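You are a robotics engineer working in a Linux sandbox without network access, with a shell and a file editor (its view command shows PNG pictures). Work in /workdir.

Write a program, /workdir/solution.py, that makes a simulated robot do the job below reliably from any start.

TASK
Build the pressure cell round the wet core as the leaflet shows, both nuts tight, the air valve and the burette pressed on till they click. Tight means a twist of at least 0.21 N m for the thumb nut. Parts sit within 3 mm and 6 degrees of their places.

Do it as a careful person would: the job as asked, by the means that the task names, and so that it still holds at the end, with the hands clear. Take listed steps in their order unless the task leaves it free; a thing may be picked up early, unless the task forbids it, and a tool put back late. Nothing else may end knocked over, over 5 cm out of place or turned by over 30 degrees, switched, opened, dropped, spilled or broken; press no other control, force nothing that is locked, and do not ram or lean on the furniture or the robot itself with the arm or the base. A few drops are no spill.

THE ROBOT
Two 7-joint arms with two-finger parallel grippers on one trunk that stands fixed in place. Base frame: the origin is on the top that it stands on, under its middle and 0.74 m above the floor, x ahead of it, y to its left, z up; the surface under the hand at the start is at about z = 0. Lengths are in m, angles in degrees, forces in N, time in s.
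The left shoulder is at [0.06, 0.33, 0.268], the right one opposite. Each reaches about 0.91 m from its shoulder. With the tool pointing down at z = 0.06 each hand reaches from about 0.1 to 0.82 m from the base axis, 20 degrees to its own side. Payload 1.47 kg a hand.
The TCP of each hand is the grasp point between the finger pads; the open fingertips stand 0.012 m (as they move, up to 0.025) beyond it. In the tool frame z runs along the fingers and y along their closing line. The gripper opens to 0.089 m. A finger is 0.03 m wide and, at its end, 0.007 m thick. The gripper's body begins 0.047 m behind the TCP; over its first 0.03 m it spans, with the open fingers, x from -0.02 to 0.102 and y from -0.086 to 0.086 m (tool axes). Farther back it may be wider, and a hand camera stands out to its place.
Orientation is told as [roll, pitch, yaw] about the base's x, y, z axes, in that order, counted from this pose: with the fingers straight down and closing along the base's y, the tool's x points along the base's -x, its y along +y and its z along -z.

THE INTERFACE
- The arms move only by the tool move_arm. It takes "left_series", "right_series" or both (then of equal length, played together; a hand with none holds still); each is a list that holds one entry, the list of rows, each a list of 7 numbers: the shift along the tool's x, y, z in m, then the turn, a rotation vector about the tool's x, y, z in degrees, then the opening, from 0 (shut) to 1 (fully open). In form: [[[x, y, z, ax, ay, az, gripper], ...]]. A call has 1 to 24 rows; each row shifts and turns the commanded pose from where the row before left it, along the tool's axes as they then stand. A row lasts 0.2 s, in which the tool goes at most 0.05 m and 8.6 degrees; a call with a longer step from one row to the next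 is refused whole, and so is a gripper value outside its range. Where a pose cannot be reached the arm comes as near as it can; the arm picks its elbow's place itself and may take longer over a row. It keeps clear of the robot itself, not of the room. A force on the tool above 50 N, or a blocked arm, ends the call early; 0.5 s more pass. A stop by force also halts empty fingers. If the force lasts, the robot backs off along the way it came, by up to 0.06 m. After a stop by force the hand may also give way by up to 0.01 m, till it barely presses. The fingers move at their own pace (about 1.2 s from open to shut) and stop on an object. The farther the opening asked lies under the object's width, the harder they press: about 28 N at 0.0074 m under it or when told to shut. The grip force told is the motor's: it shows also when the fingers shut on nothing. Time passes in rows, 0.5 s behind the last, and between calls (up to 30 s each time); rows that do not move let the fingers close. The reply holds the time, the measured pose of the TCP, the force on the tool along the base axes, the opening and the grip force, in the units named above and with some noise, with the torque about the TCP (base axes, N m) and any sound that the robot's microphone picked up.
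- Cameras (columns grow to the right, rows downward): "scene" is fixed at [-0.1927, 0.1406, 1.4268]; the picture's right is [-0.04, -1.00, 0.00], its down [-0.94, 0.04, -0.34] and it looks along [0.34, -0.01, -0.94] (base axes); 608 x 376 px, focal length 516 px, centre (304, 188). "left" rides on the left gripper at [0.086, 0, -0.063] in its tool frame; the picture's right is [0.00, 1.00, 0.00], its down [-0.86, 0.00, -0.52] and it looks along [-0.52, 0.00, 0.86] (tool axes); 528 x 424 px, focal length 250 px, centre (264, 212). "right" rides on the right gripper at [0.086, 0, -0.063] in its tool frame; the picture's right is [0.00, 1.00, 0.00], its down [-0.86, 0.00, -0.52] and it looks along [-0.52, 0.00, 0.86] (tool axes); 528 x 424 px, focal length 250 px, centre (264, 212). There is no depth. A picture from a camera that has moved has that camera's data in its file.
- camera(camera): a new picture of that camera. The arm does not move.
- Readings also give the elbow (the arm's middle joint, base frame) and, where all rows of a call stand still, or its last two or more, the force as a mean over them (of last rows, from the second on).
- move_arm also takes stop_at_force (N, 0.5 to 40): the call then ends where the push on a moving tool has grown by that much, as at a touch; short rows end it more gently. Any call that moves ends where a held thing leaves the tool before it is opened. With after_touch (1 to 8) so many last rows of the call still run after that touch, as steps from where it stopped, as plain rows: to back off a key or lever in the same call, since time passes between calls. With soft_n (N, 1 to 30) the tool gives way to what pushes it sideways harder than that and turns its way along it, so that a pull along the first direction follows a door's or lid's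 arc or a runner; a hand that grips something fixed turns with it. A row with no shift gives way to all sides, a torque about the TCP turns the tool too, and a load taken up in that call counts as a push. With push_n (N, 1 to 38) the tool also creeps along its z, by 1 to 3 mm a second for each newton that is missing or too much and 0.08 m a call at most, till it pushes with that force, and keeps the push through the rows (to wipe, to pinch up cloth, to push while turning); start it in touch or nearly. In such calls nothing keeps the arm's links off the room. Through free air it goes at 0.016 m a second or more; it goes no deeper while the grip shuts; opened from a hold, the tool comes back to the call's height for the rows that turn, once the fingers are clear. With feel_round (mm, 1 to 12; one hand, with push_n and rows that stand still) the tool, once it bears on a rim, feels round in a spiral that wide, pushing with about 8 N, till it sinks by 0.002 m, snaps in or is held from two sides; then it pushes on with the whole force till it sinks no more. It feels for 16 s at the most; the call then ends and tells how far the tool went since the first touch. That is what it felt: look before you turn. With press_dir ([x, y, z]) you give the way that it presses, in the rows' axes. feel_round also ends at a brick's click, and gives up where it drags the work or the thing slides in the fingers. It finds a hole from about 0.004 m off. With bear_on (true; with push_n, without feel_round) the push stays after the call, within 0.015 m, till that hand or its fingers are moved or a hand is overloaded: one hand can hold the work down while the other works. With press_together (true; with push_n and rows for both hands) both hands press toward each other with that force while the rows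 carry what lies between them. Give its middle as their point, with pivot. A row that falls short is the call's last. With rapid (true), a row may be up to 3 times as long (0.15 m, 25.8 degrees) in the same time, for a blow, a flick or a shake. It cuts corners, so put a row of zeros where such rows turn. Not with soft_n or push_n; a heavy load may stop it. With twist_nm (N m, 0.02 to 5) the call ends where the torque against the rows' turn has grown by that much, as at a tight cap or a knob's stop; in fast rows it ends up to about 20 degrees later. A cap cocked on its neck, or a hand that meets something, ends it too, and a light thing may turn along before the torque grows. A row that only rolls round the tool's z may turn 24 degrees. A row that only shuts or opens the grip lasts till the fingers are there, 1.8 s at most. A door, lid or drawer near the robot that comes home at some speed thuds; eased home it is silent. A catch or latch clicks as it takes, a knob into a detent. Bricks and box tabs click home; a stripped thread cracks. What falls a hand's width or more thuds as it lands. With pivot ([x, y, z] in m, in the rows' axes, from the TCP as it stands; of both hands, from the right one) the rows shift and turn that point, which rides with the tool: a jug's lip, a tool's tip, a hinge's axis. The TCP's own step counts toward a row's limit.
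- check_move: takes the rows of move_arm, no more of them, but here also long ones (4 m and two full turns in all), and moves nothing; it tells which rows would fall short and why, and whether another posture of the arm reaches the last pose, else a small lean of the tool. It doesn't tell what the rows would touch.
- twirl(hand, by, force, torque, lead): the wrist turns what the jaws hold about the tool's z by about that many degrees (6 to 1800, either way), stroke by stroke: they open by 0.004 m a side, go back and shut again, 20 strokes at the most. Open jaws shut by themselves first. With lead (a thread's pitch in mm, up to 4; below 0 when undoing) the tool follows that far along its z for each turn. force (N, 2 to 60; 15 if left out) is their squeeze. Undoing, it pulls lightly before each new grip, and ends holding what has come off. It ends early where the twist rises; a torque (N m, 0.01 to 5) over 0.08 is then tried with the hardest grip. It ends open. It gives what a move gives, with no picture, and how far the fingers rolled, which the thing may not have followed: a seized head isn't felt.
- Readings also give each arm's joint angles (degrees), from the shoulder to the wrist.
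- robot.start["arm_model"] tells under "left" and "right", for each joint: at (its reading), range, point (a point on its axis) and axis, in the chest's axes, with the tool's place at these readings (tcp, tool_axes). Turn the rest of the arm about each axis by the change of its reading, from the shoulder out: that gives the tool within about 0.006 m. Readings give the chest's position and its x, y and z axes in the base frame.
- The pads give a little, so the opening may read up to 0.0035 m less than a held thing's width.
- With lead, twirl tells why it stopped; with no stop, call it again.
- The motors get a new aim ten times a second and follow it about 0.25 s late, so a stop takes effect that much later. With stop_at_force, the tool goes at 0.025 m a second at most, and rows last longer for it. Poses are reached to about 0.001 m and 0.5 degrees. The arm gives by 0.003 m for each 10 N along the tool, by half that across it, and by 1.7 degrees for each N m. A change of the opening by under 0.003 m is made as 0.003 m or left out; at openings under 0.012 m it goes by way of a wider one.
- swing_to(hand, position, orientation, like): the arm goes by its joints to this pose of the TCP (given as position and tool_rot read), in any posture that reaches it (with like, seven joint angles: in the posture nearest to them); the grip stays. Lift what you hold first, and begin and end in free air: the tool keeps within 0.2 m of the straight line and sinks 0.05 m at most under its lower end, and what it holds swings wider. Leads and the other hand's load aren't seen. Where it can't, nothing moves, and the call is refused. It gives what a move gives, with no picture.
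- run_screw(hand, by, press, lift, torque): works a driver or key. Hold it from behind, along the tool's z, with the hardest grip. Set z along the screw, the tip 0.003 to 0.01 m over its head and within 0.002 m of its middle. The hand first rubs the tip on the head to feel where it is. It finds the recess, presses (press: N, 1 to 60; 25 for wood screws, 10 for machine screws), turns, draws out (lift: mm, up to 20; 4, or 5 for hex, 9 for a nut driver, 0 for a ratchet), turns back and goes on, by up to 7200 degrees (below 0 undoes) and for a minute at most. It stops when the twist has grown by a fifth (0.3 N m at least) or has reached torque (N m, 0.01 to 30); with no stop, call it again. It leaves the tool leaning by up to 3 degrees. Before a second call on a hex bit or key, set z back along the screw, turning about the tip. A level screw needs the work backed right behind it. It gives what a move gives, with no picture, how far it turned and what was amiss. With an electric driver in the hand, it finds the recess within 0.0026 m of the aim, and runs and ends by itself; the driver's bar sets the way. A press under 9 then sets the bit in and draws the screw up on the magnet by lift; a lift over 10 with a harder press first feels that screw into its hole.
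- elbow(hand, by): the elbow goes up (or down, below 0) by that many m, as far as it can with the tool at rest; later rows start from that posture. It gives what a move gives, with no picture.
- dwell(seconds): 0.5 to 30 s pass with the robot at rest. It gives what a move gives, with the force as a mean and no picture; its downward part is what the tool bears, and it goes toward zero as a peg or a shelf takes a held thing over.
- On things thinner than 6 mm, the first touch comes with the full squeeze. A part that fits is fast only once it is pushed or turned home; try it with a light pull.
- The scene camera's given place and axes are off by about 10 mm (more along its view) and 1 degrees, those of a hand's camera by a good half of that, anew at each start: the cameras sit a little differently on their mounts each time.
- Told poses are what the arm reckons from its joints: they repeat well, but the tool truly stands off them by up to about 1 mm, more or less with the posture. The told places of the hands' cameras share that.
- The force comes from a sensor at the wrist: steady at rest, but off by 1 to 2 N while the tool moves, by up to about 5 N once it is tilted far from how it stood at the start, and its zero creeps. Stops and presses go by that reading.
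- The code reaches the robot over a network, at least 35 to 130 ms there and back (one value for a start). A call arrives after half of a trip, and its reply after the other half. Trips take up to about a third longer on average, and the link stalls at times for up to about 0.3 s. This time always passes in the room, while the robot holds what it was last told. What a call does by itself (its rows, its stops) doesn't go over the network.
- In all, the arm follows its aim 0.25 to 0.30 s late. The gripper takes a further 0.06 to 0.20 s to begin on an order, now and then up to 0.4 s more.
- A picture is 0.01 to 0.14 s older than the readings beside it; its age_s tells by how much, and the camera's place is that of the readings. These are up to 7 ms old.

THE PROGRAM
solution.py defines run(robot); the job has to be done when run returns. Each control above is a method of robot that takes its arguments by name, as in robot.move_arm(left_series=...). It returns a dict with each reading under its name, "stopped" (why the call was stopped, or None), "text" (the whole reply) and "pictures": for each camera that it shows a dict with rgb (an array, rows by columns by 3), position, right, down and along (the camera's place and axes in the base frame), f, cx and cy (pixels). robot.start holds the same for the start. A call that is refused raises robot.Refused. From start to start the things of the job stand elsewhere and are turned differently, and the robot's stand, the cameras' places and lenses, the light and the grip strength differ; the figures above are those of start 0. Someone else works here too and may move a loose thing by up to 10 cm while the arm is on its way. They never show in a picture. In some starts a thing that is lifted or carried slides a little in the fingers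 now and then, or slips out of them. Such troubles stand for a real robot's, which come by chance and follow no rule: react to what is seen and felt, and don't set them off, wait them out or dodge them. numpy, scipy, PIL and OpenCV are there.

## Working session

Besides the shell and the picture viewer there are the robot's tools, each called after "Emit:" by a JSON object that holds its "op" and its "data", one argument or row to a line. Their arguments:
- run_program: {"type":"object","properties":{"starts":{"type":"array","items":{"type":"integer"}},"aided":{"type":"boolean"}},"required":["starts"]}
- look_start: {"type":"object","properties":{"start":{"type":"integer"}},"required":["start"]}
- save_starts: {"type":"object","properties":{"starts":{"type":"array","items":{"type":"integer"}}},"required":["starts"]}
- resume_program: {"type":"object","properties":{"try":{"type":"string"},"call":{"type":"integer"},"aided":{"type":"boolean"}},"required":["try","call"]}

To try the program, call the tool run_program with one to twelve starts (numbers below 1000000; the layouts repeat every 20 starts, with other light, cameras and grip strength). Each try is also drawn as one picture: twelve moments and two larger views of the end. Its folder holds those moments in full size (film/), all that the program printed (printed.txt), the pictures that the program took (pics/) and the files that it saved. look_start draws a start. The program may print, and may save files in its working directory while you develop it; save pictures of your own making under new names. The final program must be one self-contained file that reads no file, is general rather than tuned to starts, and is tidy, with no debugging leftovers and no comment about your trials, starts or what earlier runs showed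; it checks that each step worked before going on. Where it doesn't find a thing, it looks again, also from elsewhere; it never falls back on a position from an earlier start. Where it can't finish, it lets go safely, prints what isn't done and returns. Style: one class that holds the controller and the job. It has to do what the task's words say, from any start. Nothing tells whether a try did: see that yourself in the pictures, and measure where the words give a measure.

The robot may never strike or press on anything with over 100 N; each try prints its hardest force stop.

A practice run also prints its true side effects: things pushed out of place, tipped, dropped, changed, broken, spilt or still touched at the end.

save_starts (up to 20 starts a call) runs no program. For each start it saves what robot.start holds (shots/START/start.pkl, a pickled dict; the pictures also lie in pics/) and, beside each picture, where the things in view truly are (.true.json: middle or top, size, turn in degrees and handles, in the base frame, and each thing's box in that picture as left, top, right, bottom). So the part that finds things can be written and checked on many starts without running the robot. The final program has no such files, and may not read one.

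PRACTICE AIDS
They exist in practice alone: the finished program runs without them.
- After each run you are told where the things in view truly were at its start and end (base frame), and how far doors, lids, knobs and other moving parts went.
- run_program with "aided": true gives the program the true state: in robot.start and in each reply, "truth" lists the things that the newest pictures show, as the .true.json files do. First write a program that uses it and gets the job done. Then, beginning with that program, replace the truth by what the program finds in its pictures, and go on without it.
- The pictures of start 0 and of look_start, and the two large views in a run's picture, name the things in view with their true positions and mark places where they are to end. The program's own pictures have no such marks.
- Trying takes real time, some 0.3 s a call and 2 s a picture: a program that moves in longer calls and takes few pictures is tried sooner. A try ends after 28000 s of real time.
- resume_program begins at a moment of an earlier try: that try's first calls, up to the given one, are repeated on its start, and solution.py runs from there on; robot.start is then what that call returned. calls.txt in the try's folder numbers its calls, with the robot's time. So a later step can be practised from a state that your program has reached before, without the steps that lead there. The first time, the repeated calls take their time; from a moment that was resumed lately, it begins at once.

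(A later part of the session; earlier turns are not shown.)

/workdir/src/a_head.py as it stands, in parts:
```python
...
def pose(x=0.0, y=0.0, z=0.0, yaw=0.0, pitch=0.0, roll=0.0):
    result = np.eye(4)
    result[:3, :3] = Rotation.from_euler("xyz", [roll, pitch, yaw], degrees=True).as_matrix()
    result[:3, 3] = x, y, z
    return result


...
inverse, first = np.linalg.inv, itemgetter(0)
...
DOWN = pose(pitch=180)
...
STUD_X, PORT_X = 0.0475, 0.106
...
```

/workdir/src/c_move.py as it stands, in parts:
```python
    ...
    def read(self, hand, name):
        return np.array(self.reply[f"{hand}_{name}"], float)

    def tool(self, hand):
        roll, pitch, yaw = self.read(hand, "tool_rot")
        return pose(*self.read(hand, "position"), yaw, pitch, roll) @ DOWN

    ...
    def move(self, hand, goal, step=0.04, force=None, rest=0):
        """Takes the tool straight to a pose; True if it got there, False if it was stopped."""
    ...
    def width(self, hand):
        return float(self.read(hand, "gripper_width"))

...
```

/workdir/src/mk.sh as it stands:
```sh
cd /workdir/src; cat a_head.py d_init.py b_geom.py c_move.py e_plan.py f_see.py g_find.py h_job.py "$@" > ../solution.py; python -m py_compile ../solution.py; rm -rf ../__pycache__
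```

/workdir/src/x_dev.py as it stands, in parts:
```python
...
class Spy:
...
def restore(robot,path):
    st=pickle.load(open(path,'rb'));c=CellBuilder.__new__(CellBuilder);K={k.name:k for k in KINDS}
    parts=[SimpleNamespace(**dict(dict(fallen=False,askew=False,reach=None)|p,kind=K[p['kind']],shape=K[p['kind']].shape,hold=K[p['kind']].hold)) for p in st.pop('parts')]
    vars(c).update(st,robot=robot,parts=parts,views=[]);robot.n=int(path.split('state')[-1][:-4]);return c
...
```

View /workdir/v/a.png

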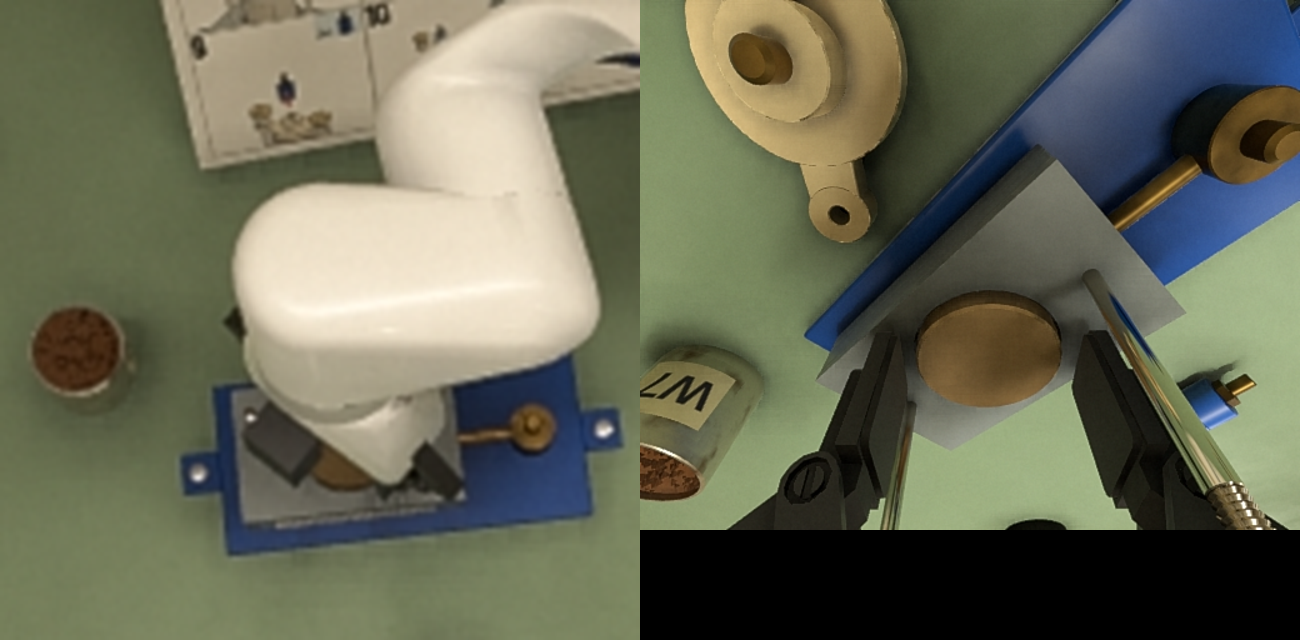

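View /workdir/runs/034_start200/film.png

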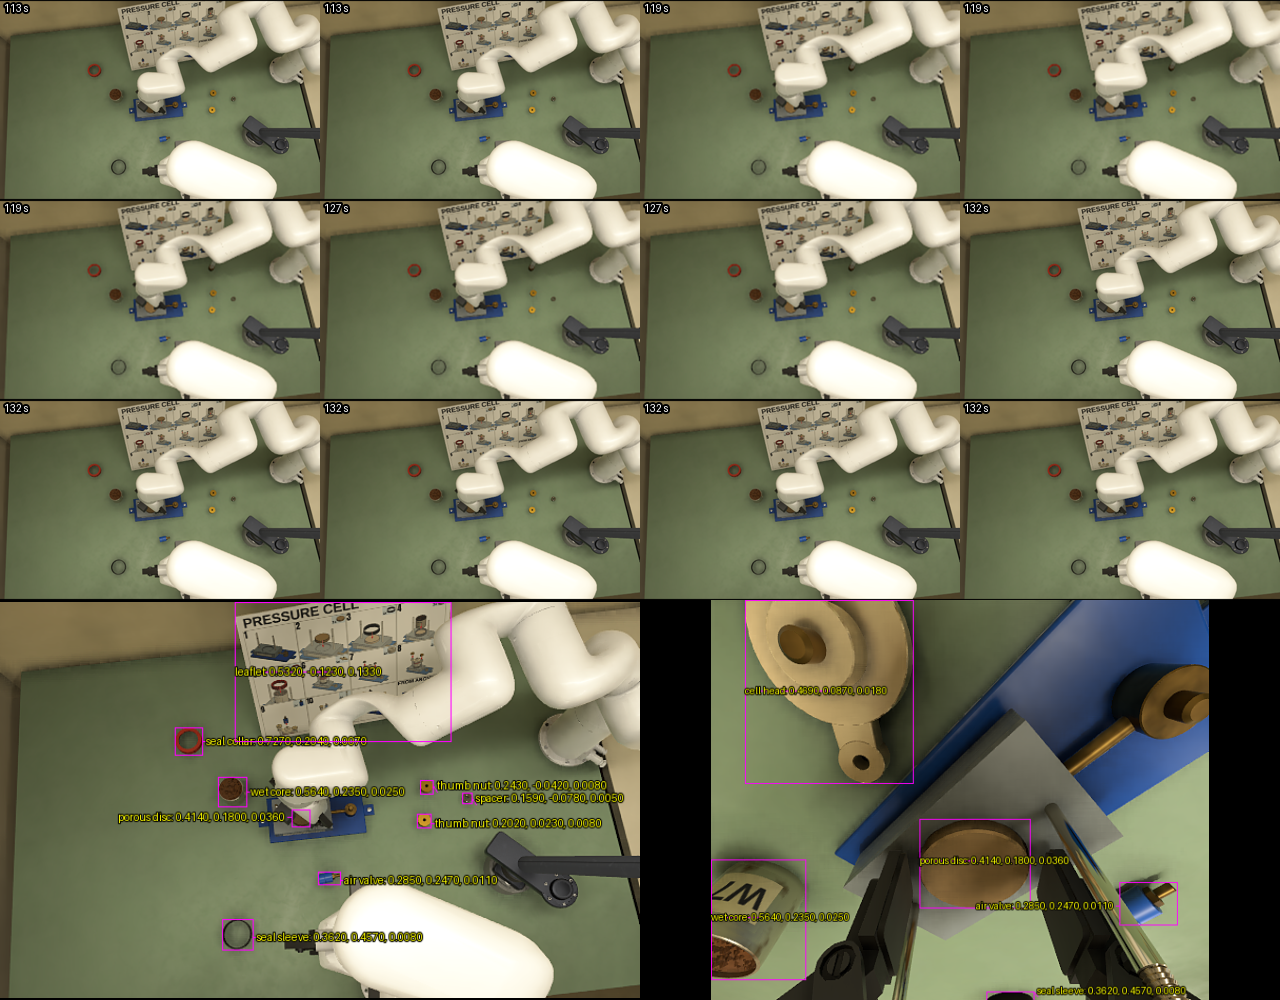

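```bash
cd /workdir/src; cat > x_exp.py <<'E'
def run(robot):
    c=restore(Spy(robot),'/workdir/runs/032_start200/state64.pkl');c.reply=robot.start;c.robot=robot
    h='right';c.arms[h].aim=c.tool(h);c.arms[h].opening=c.width(h)
    c.move(h,pose(z=0.1)@c.arms[h].aim,0.005,10)
    bx,by=c.base[:2,3]
    for yaw in (180,195,210,225,250,270):
        c.move(h,pose(bx,by,0.16,yaw)@DOWN,0.02)
        for z in (0.094,0.084,0.074,0.064):
            mid=pose(bx,by,z,yaw)@DOWN
            if not c.move(h,mid,0.005,4): print('blocked',yaw,z,c.read(h,'position'));break
            out=[]
            for s in (1,-1):
                c.move(h,mid,0.005,rest=2);F0,M0=c.read(h,'wrist_force'),c.read(h,'moment')
                ok=c.move(h,mid@pose(0.036*s),0.0015,4)
                T=c.tool(h);st=[(inverse(T)@c.base@pose(x,0,0.126))[:3,3] for x in (STUD_X,-STUD_X)];st=min(st,key=lambda p:-s*p[0])
                F,M=T[:3,:3].T@(c.read(h,'wrist_force')-F0),T[:3,:3].T@(c.read(h,'moment')-M0)
                out.append('%s %s F%s M%s'%('free' if ok else 'hit ',(st*1000).round(1),F.round(1),M.round(2)))
                c.move(h,mid,0.004)
            print(yaw,z,' | '.join(out))
        c.move(h,pose(bx,by,0.16,yaw)@DOWN,0.005,10)
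E
sh mk.sh x_dev.py x_exp.py
```

```text
(no output)
```

Emit:
{"op": "resume_program", "data": {
  "try": "032_start200",
  "call": 62
}}

```text
start 200: the program ran to its end; ended at 526 s after 187 calls; force stops 0; side effects: none; picture: runs/035_start200/film.png
truly, at the start (base frame, m): porous disc middle [0.224, 0.134, 0.006], turned 146.0 degrees; seal sleeve middle [0.362, 0.457, 0.008], turned -158.0 degrees; wet core middle [0.564, 0.235, 0.025], turned -22.0 degrees; seal collar middle [0.727, 0.204, 0.007], turned 145.0 degrees; cell head middle [0.469, 0.087, 0.018], turned 92.0 degrees; spacer middle [0.159, -0.078, 0.005], turned 176.0 degrees; spacer middle [0.109, 0.219, 0.005], turned -148.0 degrees; air valve middle [0.285, 0.247, 0.011], turned -129.0 degrees; burette middle [0.319, -0.134, 0.064], turned 134.0 degrees; thumb nut middle [0.202, 0.023, 0.008], turned -122.0 degrees; thumb nut middle [0.243, -0.042, 0.008], turned -68.0 degrees; leaflet middle [0.532, -0.123, 0.133], turned -130.0 degrees
truly, at the end (base frame, m): porous disc middle [0.414, 0.18, 0.036], turned 100.0 degrees; seal sleeve middle [0.362, 0.457, 0.008], turned -158.0 degrees; wet core middle [0.564, 0.235, 0.025], turned -22.0 degrees; seal collar middle [0.727, 0.204, 0.007], turned 145.0 degrees; cell head middle [0.469, 0.087, 0.018], turned 92.0 degrees; spacer middle [0.159, -0.078, 0.005], turned 176.0 degrees; spacer middle [0.109, 0.219, 0.005], turned -148.0 degrees; air valve middle [0.285, 0.247, 0.011], turned -129.0 degrees; burette middle [0.319, -0.134, 0.064], turned 134.0 degrees; thumb nut middle [0.202, 0.023, 0.008], turned -122.0 degrees; thumb nut middle [0.243, -0.042, 0.008], turned -68.0 degrees; leaflet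 middle [0.532, -0.123, 0.133], turned -130.0 degrees
 M[ 0.05 -0.02  0.01]
195 0.074 hit  [ 31.5 -23.  -50.9] F[-0.5  0.4 -0.2] M[0.02 0.04 0.  ] | hit  [-21.3  24.  -51.1] F[ 0.5 -0.6  0.1] M[-0.03 -0.01 -0.01]
195 0.064 hit  [ 32.  -22.8 -61.1] F[-0.4 -0.  -0.1] M[-0.01  0.03  0.02] | hit  [-24.7  24.4 -61. ] F[ 0.3 -0.1 -0.2] M[-0.01 -0.03 -0.01]
210 0.094 free [ 10.  -11.2 -31.1] F[-0.7 -0.3 -0. ] M[-0.04  0.11 -0.01] | free [ -9.7  12.4 -30.4] F[ 0.5 -0.3 -0.6] M[-0.04 -0.08 -0.01]
210 0.084 free [  9.6 -11.2 -40.3] F[0.1 0.3 0.1] M[ 0.02 -0.02  0.01] | free [ -9.8  11.9 -41. ] F[ 0.1 -0.2  0. ] M[-0.03 -0.01 -0.01]
210 0.074 hit  [ 31.4 -11.1 -49.8] F[-1.   0.5 -0.4] M[ 0.02  0.08 -0.  ] | hit  [-21.1  12.4 -49.8] F[ 0.5 -0.1  0.3] M[ 0.01 -0.03  0.  ]
210 0.064 hit  [ 32.  -11.8 -60.7] F[-0.1  0.1  0.2] M[0.02 0.   0.01] | hit  [-24.6  12.2 -60.5] F[0.5 0.1 0.4] M[ 0.03 -0.03  0.01]
225 0.094 free [ 11.    1.3 -30.5] F[0.1 0.1 0. ] M[ 0.01 -0.02 -0.  ] | free [-13.5   1.1 -30.6] F[-0.2 -0.1  0.1] M[-0.01  0.04  0.  ]
225 0.084 free [  9.9   1.3 -40.3] F[ 0.1 -0.1  0.2] M[-0.02 -0.01 -0.  ] | free [-14.    0.8 -40.5] F[0.1 0.1 0. ] M[ 0.01 -0.03 -0.01]
225 0.074 hit  [ 31.9   1.2 -50.9] F[-0.   0.1  0.3] M[0.03 0.   0.  ] | hit  [-21.6   0.5 -49.3] F[ 0.2  0.1 -0.5] M[ 0.01 -0.01 -0.  ]
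225 0.064 hit  [ 31.7   1.5 -59.8] F[-0.9  0.2 -0.3] M[0.01 0.08 0.  ] | hit  [-24.6   0.7 -60.3] F[-0.1 -0.4 -0.4] M[-0.06  0.03 -0.  ]
250 0.094 free [  6.3  21.3 -30. ] F[-0.1 -0.1 -0.1] M[-0.01  0.03  0.  ] | free [ -8.4 -20.3 -30.4] F[0.1 0.2 0.1] M[ 0.03 -0.   -0.01]
250 0.084 free [  5.9  21.6 -39.9] F[-0.2  0.2 -0.2] M[0.02 0.02 0.  ] | free [ -9.7 -20.1 -40.3] F[ 0.2 -0.1  0.3] M[-0.01 -0.03  0.01]
250 0.074 hit  [ 31.6  21.2 -49.7] F[0.2 0.2 0. ] M[ 0.04 -0.01  0.01] | hit  [-22.  -19.8 -49.3] F[ 0.3 -0.1 -0.2] M[-0.01 -0.02 -0.  ]
250 0.064 hit  [ 31.4  21.  -60.5] F[-0.3 -0.1  0.3] M[-0.01  0.06  0.01] | hit  [-24.5 -20.1 -60.1] F[0.7 0.1 0.3] M[ 0.01 -0.04  0.01]
270 0.094 hit  [ 19.   33.8 -29.2] F[-0.6 -0.2 -0.1] M[-0.04 -0.04  0.02] | hit  [-17.8 -32.4 -30.2] F[ 0.6 -0.2 -0. ] M[-0.03 -0.04 -0.  ]
270 0.084 hit  [ 18.8  34.1 -39.4] F[-1.  -0.4 -0.1] M[-0.05  0.06  0.03] | hit  [-18.  -32.7 -39.9] F[ 0.7 -0.4  0.2] M[-0.02 -0.06  0.01]
270 0.074 hit  [ 31.5  34.7 -49.2] F[-0.7 -0.5 -0.4] M[-0.03  0.03  0.02] | hit  [-20.6 -33.  -50.7] F[0.9 0.1 0.5] M[-0.01 -0.06  0.02]
270 0.064 hit  [ 31.5  34.3 -58.8] F[-0.9 -0.5 -0.5] M[-0.03  0.06  0.02] | hit  [-23.5 -33.  -59.8] F[0.5 0.3 0.1] M[ 0.03 -0.04  0.01]
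```

```bash
cd /workdir/src; head -7 ../runs/035_start200/printed.txt | cut -c1-200; grep -n 'hand_shape\|arm_balls\|finger_shape' *.py | grep -v '^t[0-9]\|^x_\|fake' | cut -c1-170; cat t41.py; cat fake.py | head -60
```

```text
180 0.094 hit  [ 18.4 -32.2 -31.1] F[-0.8  0.1  0.3] M[-0.02  0.02 -0.02] | hit  [-19.1  34.3 -31.5] F[ 0.  -0.5  0.4] M[-0.    0.08  0.  ]
180 0.084 hit  [ 18.3 -31.8 -41.4] F[-0.7 -0.3  0.2] M[-0.02 -0.   -0.02] | hit  [-19.   34.7 -41.1] F[ 0.3 -0.5  0.3] M[-0.01  0.01  0.01]
180 0.074 hit  [ 31.4 -32.7 -51.1] F[-0.5  0.9 -0.1] M[ 0.08  0.01 -0.  ] | hit  [-21.4  34.3 -51.6] F[0.4 0.  0.1] M[ 0.04 -0.02 -0.01]
180 0.064 hit  [ 31.3 -31.9 -61. ] F[-0.   0.2  0.3] M[ 0.02  0.01 -0.  ] | hit  [-24.   34.  -61.2] F[ 0.7 -0.2  0.1] M[-0.02 -0.07 -0.02]
195 0.094 free [  5.7 -23.  -31. ] F[-0.1  0.2 -0.3] M[0.03 0.02 0.  ] | free [ -5.4  24.  -30.7] F[ 0.1  0.2 -0.1] M[ 0.03 -0.01  0.01]
195 0.084 free [  6.8 -22.4 -40.4] F[ 0.2 -0.4  0.1] M[-0.06 -0.02 -0.  ] | free [ -3.5  23.8 -41.3] F[ 0.1  0.2 -0.2] M[ 0.05 -0.02  0.01]
195 0.074 hit  [ 31.5 -23.  -50.9] F[-0.5  0.4 -0.2] M[0.02 0.04 0.  ] | hit  [-21.3  24.  -51.1] F[ 0.5 -0.6  0.1] M[-0.03 -0.01 -0.01]
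b_geom.py:66:    def finger_shape(self, opening):
b_geom.py:74:    def hand_shape(self, hand, opening):
b_geom.py:76:        return self.finger_shape(opening) + [
b_geom.py:135:    def arm_balls(self, hand, joints, opening, load=None):
b_geom.py:152:        gripper = self.balls(self.hand_shape(hand, opening))
b_geom.py:177:        middles, radii = self.arm_balls(hand, joints[valid], opening, load)
b_geom.py:188:        other_middles, other_radii = self.arm_balls(other, posture[None], self.arms[other].opening)
dev.py:45:        v=SimpleNamespace(**p);v.rgb=cv2.imdecode(p['jpg'],1);v.fingers=[(v.frame,c.finger_shape(min(v.width,FULL_OPENING)))];V.append(v)
f_see.py:40:            view.fingers = [(view.frame, self.finger_shape(min(self.width(name), FULL_OPENING)))]
f_see.py:41:        balls = [self.arm_balls(hand, self.joints(hand)[None], FULL_OPENING) for hand in HANDS]
from dev import *
ROOMS=[54,56,57,58,48,45,55,52,49,43,54,56,57,58,41,46,51,59,53,44]
ONLY=os.environ.get('ONLY','')
def make(seed):
    rng=np.random.default_rng(seed);n=ROOMS[seed%20];c=state(None,f'/workdir/src/room{n}.pkl')
    inside=CELL*cv2.distanceTransform(np.pad(c.table,1).astype(np.uint8),cv2.DIST_L2,3)[1:-1,1:-1]
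    for p in c.parts: p.shape=p.kind.shape
    for i in rng.permutation(len(c.parts)):
        p=c.parts[i];B=c.balls(p.shape)
        for _ in range(200):
            r,a=0.12*rng.random()**0.5,rng.random()*2*np.pi;m=carry(p.pose,np.array([[0,0,height(p.shape)/2]]))[0]*[1,1,0]
            F=pose(r*np.cos(a),r*np.sin(a))@about(m,pose(yaw=rng.random()*360))@p.pose;pts=carry(F,B[:,:3])
            g=[(c.distance(pts,bs)-B[:,3]).min() for bs in ([(q.pose,q.shape) for q in c.parts if q is not p],[(c.base,BASE)],c.fixtures()[:1],c.fixtures()[1:3],c.fixtures()[3:])]
            ij=np.round((F[:2,3]-[-0.2,-0.6])/CELL).astype(int)
            lf=(inverse(c.leaflet@inverse(SHEET_LEAN))@F)[:3,3]
            if abs(lf[0])<0.24 and lf[1]>-0.02: continue
            if (np.array(g)>[0.005,0.001,0.012,0.010,0.015]).all() and inside[ij[1],ij[0]]>0.06 and min(length(F[:2,3]-a.shoulder[:2]) for a in c.arms.values())<0.74: p.pose=F;break
    return n,c
def test(seed):
    n,c=make(seed);out=[];t=time.time()
    for k in KINDS:
        for p,(x,z) in zip([p for p in c.parts if p.kind is k],k.seats):
            seat=c.base@pose(x,0,z)
            for _ in range(4*(ONLY in ('',k.name))):
                r=c.plan(p,seat,set())
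                if r is None: out.append('NONE %s %s'%(k.name,p.pose[:2,3].round(3)));break
                h,st,q=r;T=c.grasp_pose(p,st)
                for j,goals in enumerate(c.destinations(p,seat)):
                    pl=c.placings(h,p,st.hold,inverse(T)@p.pose,goals)
                    if pl: break
                if j: out.append('%s>%d'%(k.name.split()[-1][:3],j))
                p.pose=pl[0][1]
                if j==0: break
            else: out+=['LOOP '+k.name]*(ONLY in ('',k.name))
            p.pose=seat;p.seated=True
    print(seed,n,'%.0fs'%(time.time()-t),' | '.join(out),flush=True)
if __name__=='__main__':
    for s in range(int(sys.argv[1]),int(sys.argv[2])): test(s)
import pickle,time,numpy as np,sys
class Fake:
    class Refused(Exception): pass
    def __init__(s,start,pics,G):
        s.start=start;s.st=dict(start);s.pics=pics;s.G=G;s.c=G['CellBuilder'](s)
    def set(s,h,q):
        T=s.c.chain(h,q[None])[0][0];s.st=dict(s.st)
        s.st[h+'_position']=T[:3,3];s.st[h+'_tool_rot']=s.G['Rotation'].from_matrix((T@s.G['DOWN'])[:3,:3]).as_euler('xyz',degrees=True);s.st[h+'_joint angles']=q;s.st['stopped']=None;s.c.reply=s.st
    def swing_to(s,hand,position,orientation,like):
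        s.set(hand,np.array(like));s.st['clock']+=2.5;return s.st
    def move_arm(s,**k):
        for h in ('left','right'):
            if h+'_series' in k:
                T=s.c.tool(h)
                for r in k[h+'_series'][0]: T=T@s.G['nudge'](np.r_[r[:3],np.radians(r[3:6])])
                q=s.c.postures(h,[T],s.c.joints(h)[None])[0]
                if np.isnan(q).any(): print('FAKE short');q=s.c.joints(h)
                s.set(h,q);s.st[h+'_gripper_width']=r[6]*0.0889
        return s.st
    def check_move(s,**k): return {'text':'every row is in reach'}
    def camera(s,camera): return {'pictures':{camera:s.pics.pop(0) if s.pics else s.start['pictures'][camera]},'truth':s.start['truth']}
if __name__=='__main__':
    G={};exec(open('/workdir/solution.py').read(),G)
    LOG,TR,start=pickle.load(open(sys.argv[1]+'/log.pkl','rb'));start['truth']=TR
    G['run'](Fake(start,[l[3] for l in LOG],G))
```

```bash
cd /workdir/src; cat f_see.py
```

```text
    # ------------------------------------------------------------ pictures

    def table_hue(self, name, hues):
        """The hue in which a camera shows the table: the commonest green in its pictures so far."""
        self.greens[name] += np.histogram2d(*hues.T, GREENS)[0]
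        choices = np.stack(np.meshgrid(*(edges[1:] - 0.005 for edges in GREENS), indexing="ij"), -1)
        merits = cv2.GaussianBlur(self.greens[name], (0, 0), 1.5) * np.exp(-8 * choices.sum(-1))
        usual = choices.reshape(-1, 2)[merits.argmax()]
        for _ in range(2):
            near = hues[length(hues - usual) < 0.04]
            usual = np.median(near, 0) if len(near) > 5000 else usual
        return usual

    def paints(self, name, rgb):
        """The paints that each pixel of a camera's picture may show."""
        logs = np.log(cv2.GaussianBlur(rgb.astype(np.float32), (0, 0), 0.7) + 6)
        light, hue = logs[..., 1], logs[..., ::2] - logs[..., 1:2]
        hue -= self.table_hue(name, hue[light > 3.7])
        level, size = light, light.shape[::-1]
        for _ in range(2):
            weight = ((length(hue) < 0.06) & (abs(light - level) < 0.15)).astype(np.float32)
            small = cv2.resize(np.dstack([weight * light, weight]), None, fx=1 / 8, fy=1 / 8,
                               interpolation=cv2.INTER_AREA)
            sums = cv2.GaussianBlur(small, (0, 0), 2.5) + 0.02 * cv2.GaussianBlur(small, (0, 0), 12)
            sums += 1e-4 * small.mean((0, 1)) + 1e-9
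            level = cv2.resize(sums[..., 0] / sums[..., 1], size)
        tones = np.dstack([light - level, hue])
        result = np.where((length(hue) < 0.065) & (abs(tones[..., 0]) < 0.45), TABLE, ANY)
        for paint, ranges in TONES.items():
            result += paint * ((cv2.inRange(tones, *np.transpose(ranges)) > 0) & (result != TABLE))
        return result.astype(np.uint16)

    def make_view(self, name, picture):
        rgb = np.asarray(picture["rgb"], np.uint8)
        view = SimpleNamespace(name=name, rgb=rgb, frame=self.camera_pose(picture), f=picture["f"], fingers=[],
                               centre=np.array([picture["cx"], picture["cy"]]) - 0.5, paints=self.paints(name, rgb))
        if name in HANDS:
            view.frame = self.tool(name)
            view.fingers = [(view.frame, self.finger_shape(min(self.width(name), FULL_OPENING)))]
        balls = [self.arm_balls(hand, self.joints(hand)[None], FULL_OPENING) for hand in HANDS]
        view.balls = np.vstack([np.c_[middles[0], radii][:ARM_BALLS - 4 if hand == name else None]
                                for hand, (middles, radii) in zip(HANDS, balls)])
        return view

    def look(self, hand):
        self.views.append(self.make_view(hand, self.robot.camera(camera=hand)["pictures"][hand]))
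        return self.views[-1]

    def camera(self, view):
        return view.frame @ self.arms[view.name].mount if view.name in HANDS else view.frame

    def project(self, view, points):
        """Pixel places and depths of points."""
        camera = self.camera(view)
        local = (points - camera[:3, 3]) @ camera[:3, :3]
        depth = np.maximum(local[..., 2], 1e-3)
        return view.f * local[..., :2] / depth[..., None] + view.centre, depth

    @staticmethod
    def outline(shape, eye, pitch):
        """Points at this pitch, and their tangents, on the edges and flanks of a shape as an eye sees it."""
        points, tangents = [], []

        def line(a, b):
            count = int(length(b - a) / pitch)
            points.append(a + np.outer((np.arange(count) + 0.5) / max(count, 1), b - a))
            tangents.append(np.tile(b - a, (count, 1)))

        for middle, half, bore, _ in shape:
            if bore is None:
                for axis, signs in product(range(3), product((-1, 1), repeat=2)):
                    line(*(middle + half * np.insert(signs, axis, end) for end in (-1, 1)))
                continue
            for radius, z in product((half[0], bore), {round(-half[2], 3), round(half[2], 3)}):
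                angles = np.linspace(0, 2 * np.pi, int(2 * np.pi * radius / pitch), endpoint=False)
                ring = np.c_[np.cos(angles), np.sin(angles), 0 * angles]
                points.append(middle + radius * ring + [0, 0, np.sign(z) * half[2]])
                tangents.append(np.cross([0, 0, 1], ring))
            away = (eye - middle)[:2]
            for side in (-1, 1) if length(away) > half[0] else ():
                angle = np.radians(heading(away)) + side * np.arccos(half[0] / length(away))
                line(*(middle + half * [np.cos(angle), np.sin(angle), end] for end in (-1, 1)))
        tangents = np.vstack(tangents)
        return np.vstack(points), tangents / length(tangents)[:, None]

    def edges(self, view, frame, shape, others, reach):
        """Looks for a body's edges within so many pixels of where they should show.

        Returns how far off they are, how sure that is, the points on the body,
        and by how many pixels they go across the edge for each metre that they move.
        """
        camera = self.camera(view)
        eye, local_eye = camera[:3, 3], (inverse(frame) @ camera)[:3, 3]
        points, tangents = self.outline(shape, local_eye, 3 * max(length(local_eye), 0.08) / view.f)
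        rays = carry(frame, points) - eye
        pixels, depths = self.project(view, eye + rays)
        shown = ((pixels > reach + 3) & (pixels < 2 * view.centre - reach - 3)).all(1)
        shown &= self.trace(eye, rays, [(frame, shape)], -0.0003)[0] >= 1
        shown &= self.trace(eye, rays, others, -0.0003)[0] >= 1
        shown &= self.trace(eye, rays, view.fingers, 0.0015)[0] >= 1
        if not shown.any():
            return np.zeros(0), np.zeros(0), np.zeros((0, 3)), np.zeros((0, 3))
        rays, pixels = rays[shown], pixels[shown]
        across = np.cross(rays, tangents[shown] @ frame[:3, :3].T) + 1e-12
        across /= length(across @ camera[:3, :2])[:, None]
        normals = across @ camera[:3, :2]

        steps = np.arange(-reach - 1, reach + 1.01, 0.5)
        profile = 0
        for aside in (-1, 0, 1):
            places = (pixels + aside * normals[:, ::-1] * [1, -1])[:, None] + steps[:, None] * normals[:, None]
            profile += cv2.remap(view.rgb, places.astype(np.float32), None, cv2.INTER_LINEAR).astype(float) / 3
        profile = np.sqrt(profile + 10)
        steps, contrast = steps[2:-2], length(profile[:, 4:] - profile[:, :-4])
        peaks = np.pad(contrast[:, 1:-1] >= np.maximum(contrast[:, :-2], contrast[:, 2:]), ((0, 0), (1, 1)))
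        best = np.clip((peaks * contrast * np.exp(-2 * (steps / reach) ** 2)).argmax(1), 1, len(steps) - 2)
        before, top, after = (contrast[np.arange(len(best)), best + i] for i in (-1, 0, 1))
        offsets = steps[best] + 0.25 * (after - before) / np.maximum(2 * top - before - after, 1e-6)
        sure = peaks.any(1) * np.clip((top - 0.35) / 0.8, 0, 1)
        return np.clip(offsets, -reach, reach), sure, eye + rays, across * view.f / depths[shown, None]

    def fit(self, frame, shape, views, slack, reaches, others=(), pivot=None, calibrate=False):
        """Fits a body's edges to pictures; returns its pose and the share of its edges that are found.

        The slack tells how far it may shift (m) and turn (rad) about the axes of the pivot, which are
        the room's if none is given. With calibrate, the mounts of the hands' cameras are fitted along.
        """
        def slope(axes, points, pull):
            return np.c_[pull @ axes[:3, :3], np.cross(points - axes[:3, 3], pull) @ axes[:3, :3]]

        pivot = pose(*frame[:3, 3]) if pivot is None else pivot
        slack = np.r_[slack, ([0.007] * 3 + [0.01] * 3) * 2 if calibrate else np.zeros(12)]
        total, share = np.zeros(18), 0.0
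        for reach in reaches:
            rows = [np.zeros((0, 20))]
            for view in views:
                offsets, sure, *found = self.edges(view, frame, shape, others, reach)
                by_camera = [-slope(self.camera(view), *found) * (view.name == hand) for hand in HANDS]
                rows.append(np.c_[offsets, sure, np.hstack([slope(pivot, *found)] + by_camera) * slack])
            rows = np.vstack(rows)
            if len(rows) < 8:
                return frame, 0.0
            offsets, sure, slopes, step = rows[:, 0], rows[:, 1], rows[:, 2:], np.zeros(18)
            for _ in range(6):
                weights = 0.3 * sure / (1 + ((offsets - slopes @ step) / (0.25 * reach)) ** 2)
                step = np.linalg.solve(slopes.T * weights @ slopes + np.eye(18), slopes.T * weights @ offsets - total)
            share = np.mean((sure > 0.2) * (abs(offsets - slopes @ step) < 1))
            total += step
            body, *mounts = (nudge(part) for part in (step * slack).reshape(3, 6))
            frame, pivot = pivot @ body @ inverse(pivot) @ frame, pivot @ body
            for hand, change in zip(HANDS, mounts):
                self.arms[hand].mount = self.arms[hand].mount @ change
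        return frame, share
```

```bash
cd /workdir/src; cat g_find.py
```

```text
    # ------------------------------------------------------------- finding

    def uncovered(self, view, bodies, overlaid=False):
        """A picture's paints, with nought where the robot or one of these bodies shows.

        If the bodies may be overlaid, all but the leaflet count as table where they show their own paints.
        """
        cover = np.zeros(view.paints.shape, np.uint16)
        angles = np.arange(12) * np.pi / 6
        ring = np.c_[np.cos(angles), np.sin(angles), 0 * angles]
        rims = np.vstack([ring + [0, 0, 1], ring - [0, 0, 1]])
        corners = np.array(list(product((-1, 1), repeat=3)))
        globe = np.vstack([ring, 0.7 * rims, [0, 0, 1], [0, 0, -1]])
        clouds = [(ball[:3] + 1.1 * ball[3] * globe, ANY) for ball in view.balls]
        clouds += [(carry(frame, middle + (half + 0.0015) * (corners if bore is None else rims)), paint)
                   for frame, shape in bodies + view.fingers for middle, half, bore, paint in shape]
        for cloud, paint in clouds:
            pixels, depths = self.project(view, cloud)
            pixels = np.round(pixels[depths > 0.005]).astype(np.int32)
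            if len(pixels) > 2:
                cover |= cv2.fillConvexPoly(np.zeros_like(cover), cv2.convexHull(pixels), paint)
        if overlaid:
            return np.where(cover & view.paints, np.uint16(TABLE), view.paints) * (cover & (ANY | PAPER) == 0)
        return view.paints * (cover == 0)

    def sample(self, view, paints, points):
        pixels, depths = self.project(view, points)
        pixels[depths < 0.01] = -1
        return cv2.remap(paints, pixels.astype(np.float32), None, cv2.INTER_NEAREST)

    def spots(self, sights, shape, region, levels):
        """Yields points over a region where the paints of a shape gather, the likeliest first.

        With each come the pictures that show it best.
        """
        wanted, spread, merits = sum({solid.paint for solid in shape} - {ANY}), 0.7 * length(shape[0].half[:2]), []
        for level in levels:
            shown = np.array([self.sample(view, paints, GROUND + [0, 0, level]) for view, paints in sights])
            looks = (shown > 0).sum(0) + 0.5
            share, foreign = (region * (shown & wanted > 0).sum(0) / looks) ** 1.5, (shown > ANY).sum(0) / looks
            near, far, clutter = (cv2.GaussianBlur(image, (0, 0), times * spread / CELL, borderType=cv2.BORDER_CONSTANT)
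                                  for image, times in ((share, 1), (share, 2), (foreign, 3)))
            merits.append((near - far) * (1 - clutter) ** 4)
        merit = np.max(merits, 0)
        peaks = (merit == cv2.dilate(merit, np.ones((7, 7)))) & (merit > 0.001) & region
        points = GROUND + np.take(levels, np.argmax(merits, 0))[..., None] * [0, 0, 1]
        for point in points[peaks][np.argsort(-merit[peaks])]:
            ends = np.array([[[*point[:2], 0], [*point[:2], height(shape)]]])
            ranks = [length(self.camera(view)[:3, 3] - point) + (self.sample(view, paints, ends) == 0).sum()
                     for view, paints in sights]
            yield point, [sights[i] for i in np.argsort(ranks)[:5]]

    def match(self, sights, frame, shape, span, mounted=False):
        """Slides a body over the table by up to a span; returns its best score, from 0 to 1, and that pose.

        The score asks for the body's paints within its outline and, unless it is mounted, for the table round it.
        """
        steps = np.linspace(-span, span, 9)
        shifts = np.array(list(product(steps, steps, [0])))
        corners = np.array([solid.middle + sign * solid.half for solid in shape for sign in (-1, 1)])
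        middle = carry(frame, (corners.max(0) + corners.min(0))[None] / 2)[0]
        radius = 0.6 * length(np.ptp(corners, axis=0)) + 0.003
        lattice = np.array(list(product(np.linspace(-radius, radius, 40), repeat=2)))
        groups = [TABLE, *{solid.paint for solid in shape} - {ANY}]
        sums, areas = np.zeros((len(groups), 2, len(shifts))), np.zeros(len(groups))
        for view, paints in sights:
            eye = self.camera(view)[:3, 3]
            rays = middle - eye + lattice @ np.linalg.svd((middle - eye)[None])[2][1:]
            depths, wanted = self.trace(eye, rays, [(frame, shape)])
            points = eye + rays * np.where(wanted, depths, 1)[:, None]
            gap = cv2.distanceTransform((wanted == 0).reshape(40, 40).astype(np.uint8), cv2.DIST_L2, 3).ravel()
            gap = gap * radius / 20 - 1.5 * length(middle - eye) / view.f
            wanted[(gap > 0) & (gap < 0.003 + radius / 10)] = TABLE
            for i, paint in enumerate(groups):
                if (wanted == paint).any():
                    shown = self.sample(view, paints, points[wanted == paint] + shifts[:, None])
                    sums[i] += (shown & paint > 0).mean(1), (shown > 0).mean(1)
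                    areas[i] += shown.shape[1]
        powers = np.r_[not mounted, areas[1:] / max(areas[1:].sum(), 1)]
        scores = np.prod(((sums[:, 0] + 0.01) / (sums[:, 1] + 0.15)) ** powers[:, None], 0)
        return scores.max(), pose(*shifts[scores.argmax()]) @ frame

    def search(self, shape, rests, levels=(0.008,), askew=False):
        """The best score and pose for a shape in the present pictures.

        It lies on the table in one of its resting poses or, if askew, it may be anywhere about one of them.
        """
        known, span, best = self.bodies(), 0.003 + 0.35 * length(shape[0].half[:2]), (0.0, None)
        sights = [(view, self.uncovered(view, known, askew)) for view in self.views]
        region = self.table & (self.distance(GROUND, self.fixtures()) > 0.009)
        region &= askew | (self.distance(GROUND, known) > 0.002)
        free = np.array([0, 0, 0.03 * askew, askew, askew, len(rests) > 1])
        for point, near in islice(self.spots(sights, shape, region, levels) if sights else (), 3 if askew else 5):
            place = pose(*point * [1, 1, askew])
            found = max((self.match(near, place @ rest, shape, span) for rest in rests), key=first)
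            for turn in (15, 15, 10) * askew + (10, 6, 3):
                middle = carry(found[1], shape[0].middle[None])[0]
                steps = [np.zeros(6)] + [sign * step for step in np.diag(free)[free > 0] for sign in (-1, 1)]
                found = max((self.match(near, about(middle, nudge(step * np.radians(turn))) @ found[1], shape,
                                        span * turn / 20) for step in steps), key=first)
            frame, share = self.fit(found[1], shape, [view for view, _ in near],
                                    0.1 * free + [span / 2, span / 2, 0, 0, 0, 0], (5, 4, 3, 2), known)
            if self.distance(carry(frame, shape[0].middle[None]), self.fixtures())[0] > 0.007:
                best = max(best, (found[0] * share ** 0.5, frame), key=first)
        return best

    def map_table(self, views):
        """Notes where the table shows, and takes its far edges for walls."""
        seen = np.zeros(GROUND.shape[:2], np.uint8)
        for view in views:
            shown = self.sample(view, view.paints, GROUND) == TABLE
            seen |= cv2.morphologyEx(shown.astype(np.uint8), cv2.MORPH_OPEN, np.ones((5, 5)))
        _, labels, stats, _ = cv2.connectedComponentsWithStats(seen)
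        seen &= stats[labels, 4] * CELL ** 2 > 0.01
        if seen.any():
            self.table = cv2.fillConvexPoly(0 * seen, cv2.convexHull(cv2.findNonZero(seen)), 1) > 0
        free = [GROUND[seen > 0][:, :2]] + [view.balls[:, :2] + side * view.balls[:, 3:]
                                            for view in views for side in product((-0.7, 0.7), repeat=2)]
        corners = cv2.approxPolyDP(cv2.convexHull(np.vstack(free).astype(np.float32)), 0.005, True)[:, 0]
        sides = np.roll(corners, -1, 0) - corners
        normals = sides[:, ::-1] * [1, -1] / length(sides)[:, None]
        self.walls = [(normal, normal @ corner) for normal, corner in zip(normals, corners)
                      if -75 < heading(normal) < 115]

    def survey(self, places):
        """Looks at the table from high up; places that are shut off get a second chance as more is seen."""
        for _ in range(2):
            left = []
            for hand, x, y, bearing in places:
                if not self.look_at(hand, (x, y, 0), 0.47, bearing, 12):
                    left.append((hand, x, y, bearing))
                elif self.base is None:
                    self.map_table(self.views + [self.overview])
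            places = left

    def find_fixed(self, name, shape, rest, least):
        rests = [pose(yaw=yaw) @ rest for yaw in YAWS]
        for places in ((), WIDER_SURVEY):
            self.survey(places)
            score, frame = self.search(shape, rests)
            if score > least:
                return frame
        raise Unfinished(f"the {name} was not found")

    def circle_base(self, hand):
        """Takes pictures of the base from above, with the wrist rolled all round."""
        views, middle = [], self.base @ pose(0.03)
        for shift, z, rolls in ((0.05, 0.3, (90,)), (-0.05, 0.3, (-90,)), (0, 0.185, (-135, -45, 45, 135))):
            goals = [pose(shift, -shift, z) @ middle @ pose(yaw=yaw) @ DOWN for yaw in YAWS]
            joints = self.postures(hand, goals)
            free = np.flatnonzero(self.clearance(hand, joints, FULL_OPENING, planning=True, floor=self.floor) > 0.025)
            for roll in rolls if len(free) else ():
                best = free[abs(joints[free, 6] - roll).argmin()]
                if self.travel(hand, joints[best], goals[best]):
                    views.append(self.look(hand))
        return views

    def learn_room(self):
        """Finds the table, the leaflet and the base, and on the base how the hands' cameras sit."""
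        self.views = [self.make_view(hand, self.robot.start["pictures"][hand]) for hand in HANDS]
        self.map_table(self.views + [self.overview])
        self.survey(SURVEY)
        self.leaflet = self.find_fixed("leaflet", SHEET, pose(y=-0.08) @ SHEET_LEAN, 0.15)
        self.base = self.find_fixed("base", BASE, pose(-0.03), 0.25)
        self.map_table(self.views)
        self.floor, slack = 0.15, [0.01, 0.01, 0, 0, 0, 0.05]
        rounds = [self.circle_base(hand) for hand in sorted(HANDS, key=lambda hand: self.arms[hand].parked)]
        self.base, share = self.fit(self.base, BASE, self.views, slack, (14, 12, 10, 8, 6, 4, 3), calibrate=True)
        if share < 0.5:
            raise Unfinished("the base could not be measured")
        for views in rounds:
            if len(views) > 3:
                self.fit(self.base, BASE, views, [0.01, 0.01, 0, 0.002, 0.002, 0.05], (6, 4, 3, 3, 2, 2, 2),
                         calibrate=True)
        self.base = self.fit(self.base, BASE, sum(rounds, []), slack, (4, 3, 2))[0]
        self.leaflet = self.fit(self.leaflet, SHEET, self.views, slack, (8, 5, 3, 2))[0]
        self.map_table(self.views)

    @staticmethod
    def laid(kind):
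        """The pose of a part that lies on its side, with its painted middle over the origin."""
        middle = 0.014 if kind is VALVE else 0.01 if kind is BURETTE else height(kind.shape) / 2
        return pose(z=kind.shape[0].half[0], pitch=90) @ pose(z=-middle)

    def locate(self, part):
        """The best score and pose for a part in the present pictures, and whether that pose is askew."""
        kind, levels = part.kind, (0.008, 0.045) if part.kind is CORE else (0.008,)
        upright = [pose(yaw=yaw) for yaw in range(0, 180 if kind is HEAD else 1, 20)]
        lying = [pose(yaw=yaw) @ self.laid(kind) for yaw in range(0, 360, 20)]
        if not part.fallen:
            return *self.search(part.shape, lying if kind is VALVE else upright, levels), False
        flipped = [pose(z=height(kind.shape), roll=180)] * (kind is NUT)
        score, frame = self.search(part.shape, upright + flipped + lying * (kind not in (*SHALLOW, HEAD)), levels)
        leaning = [pose(yaw=yaw, pitch=pitch) @ rest @ pose(*-kind.shape[0].middle) for rest in upright[::3]
                   for pitch in ((15, 40) if kind in (*SHALLOW, HEAD) else (15, 45, 75)) for yaw in range(0, 360, 30)]
        other_score, other = self.search(part.shape, leaning, (0.012, 0.026, 0.04, 0.054), askew=True)
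        return (other_score, other, True) if other_score > 1.15 * score else (score, frame, False)

    def find_part(self, hand, part, visited):
        """Searches the pictures for a part; one that is doubtful or has fallen is looked at from three sides."""
        for turn in (180, 60, 300, None):
            score, frame, askew = self.locate(part)
            if score > (0.27 if part.fallen or part.kind is BURETTE else 0.38) and (turn is None or not part.fallen):
                part.pose, part.askew = frame, askew
                break
            place = frame[:3, 3] if score > (0.15 if part.last is None else 0.25) else part.last
            if turn is None or place is None:
                break
            if all(turn != other or length(place - there) > 0.04 for other, there in visited):
                visited.append((turn, place))
                any(self.look_at(each, place * [1, 1, 0], 0.3, heading(place - self.arms[hand].shoulder) + turn, 25)
                    for each in (hand, self.other(hand)))
        part.fallen |= part.pose is None and part.last is not None
        part.last = None

    def find_parts(self, hand, wanted):
        """Looks for missing parts near where they last showed, and for the wanted ones over the whole table."""
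        visited = []
        for place in (None, *SURVEY, *WIDER_SURVEY):
            self.survey([place] if place else [])
            for part in self.parts:
                if part.pose is None:
                    self.find_part(hand, part, visited)
            if all(part.pose is not None for part in wanted):
                break

    def lose(self, part, place, fallen=False):
        """Notes that a part is no longer where it was, so that the pictures taken so far don't count."""
        part.pose, part.last, part.fallen = None, place[:3, 3], part.fallen or fallen
        self.views = [] if fallen else self.views[-1:]

    def recheck(self, view):
        """Looks in a picture for loose parts that have left the table bare where they were."""
        for part in self.parts:
            if part.pose is None or part.seated or part.grasp is not None:
                continue
            others, marks = self.bodies([part]), carry(part.pose, self.balls(part.shape)[None, :, :3])
            if (self.sample(view, self.uncovered(view, others), marks) == TABLE).mean() > 0.7:
                if self.fit(part.pose, part.shape, [view], [0.003, 0.003, 0.001, 0, 0, 0], (7, 4, 3), others)[1] < 0.2:
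                    self.lose(part, part.pose)

    def measure(self, part, views, reaches, gripped=False, lean=0.0):
        """Measures a part at rest anew; returns the share of its edges that are found in the last picture.

        A part that has just been gripped can only have shifted along the fingers' closing line.
        With a lean (rad), it may stand at about so much of a slant.
        """
        spin = 0.09 * (part.kind is HEAD or not self.stance(part.pose))
        if part.askew or lean:
            slack = np.array([0.003, 0.003, 0.002] + [lean or 0.05] * 3)
        else:
            slack = np.array([0.003, 0.00015 if gripped else 0.003, 0, 0, 0, spin])
        pivot = pose(*(part.pose @ pose(z=part.hold.pinch))[:3, 3], heading(views[-1].frame[:, 1]))
        others = self.bodies([part])
        part.pose = self.fit(part.pose, part.shape, views, slack, reaches, others, pivot)[0]
        return self.fit(part.pose, part.shape, views[-1:], slack / 10, reaches[-1:], others, pivot)[1]
```

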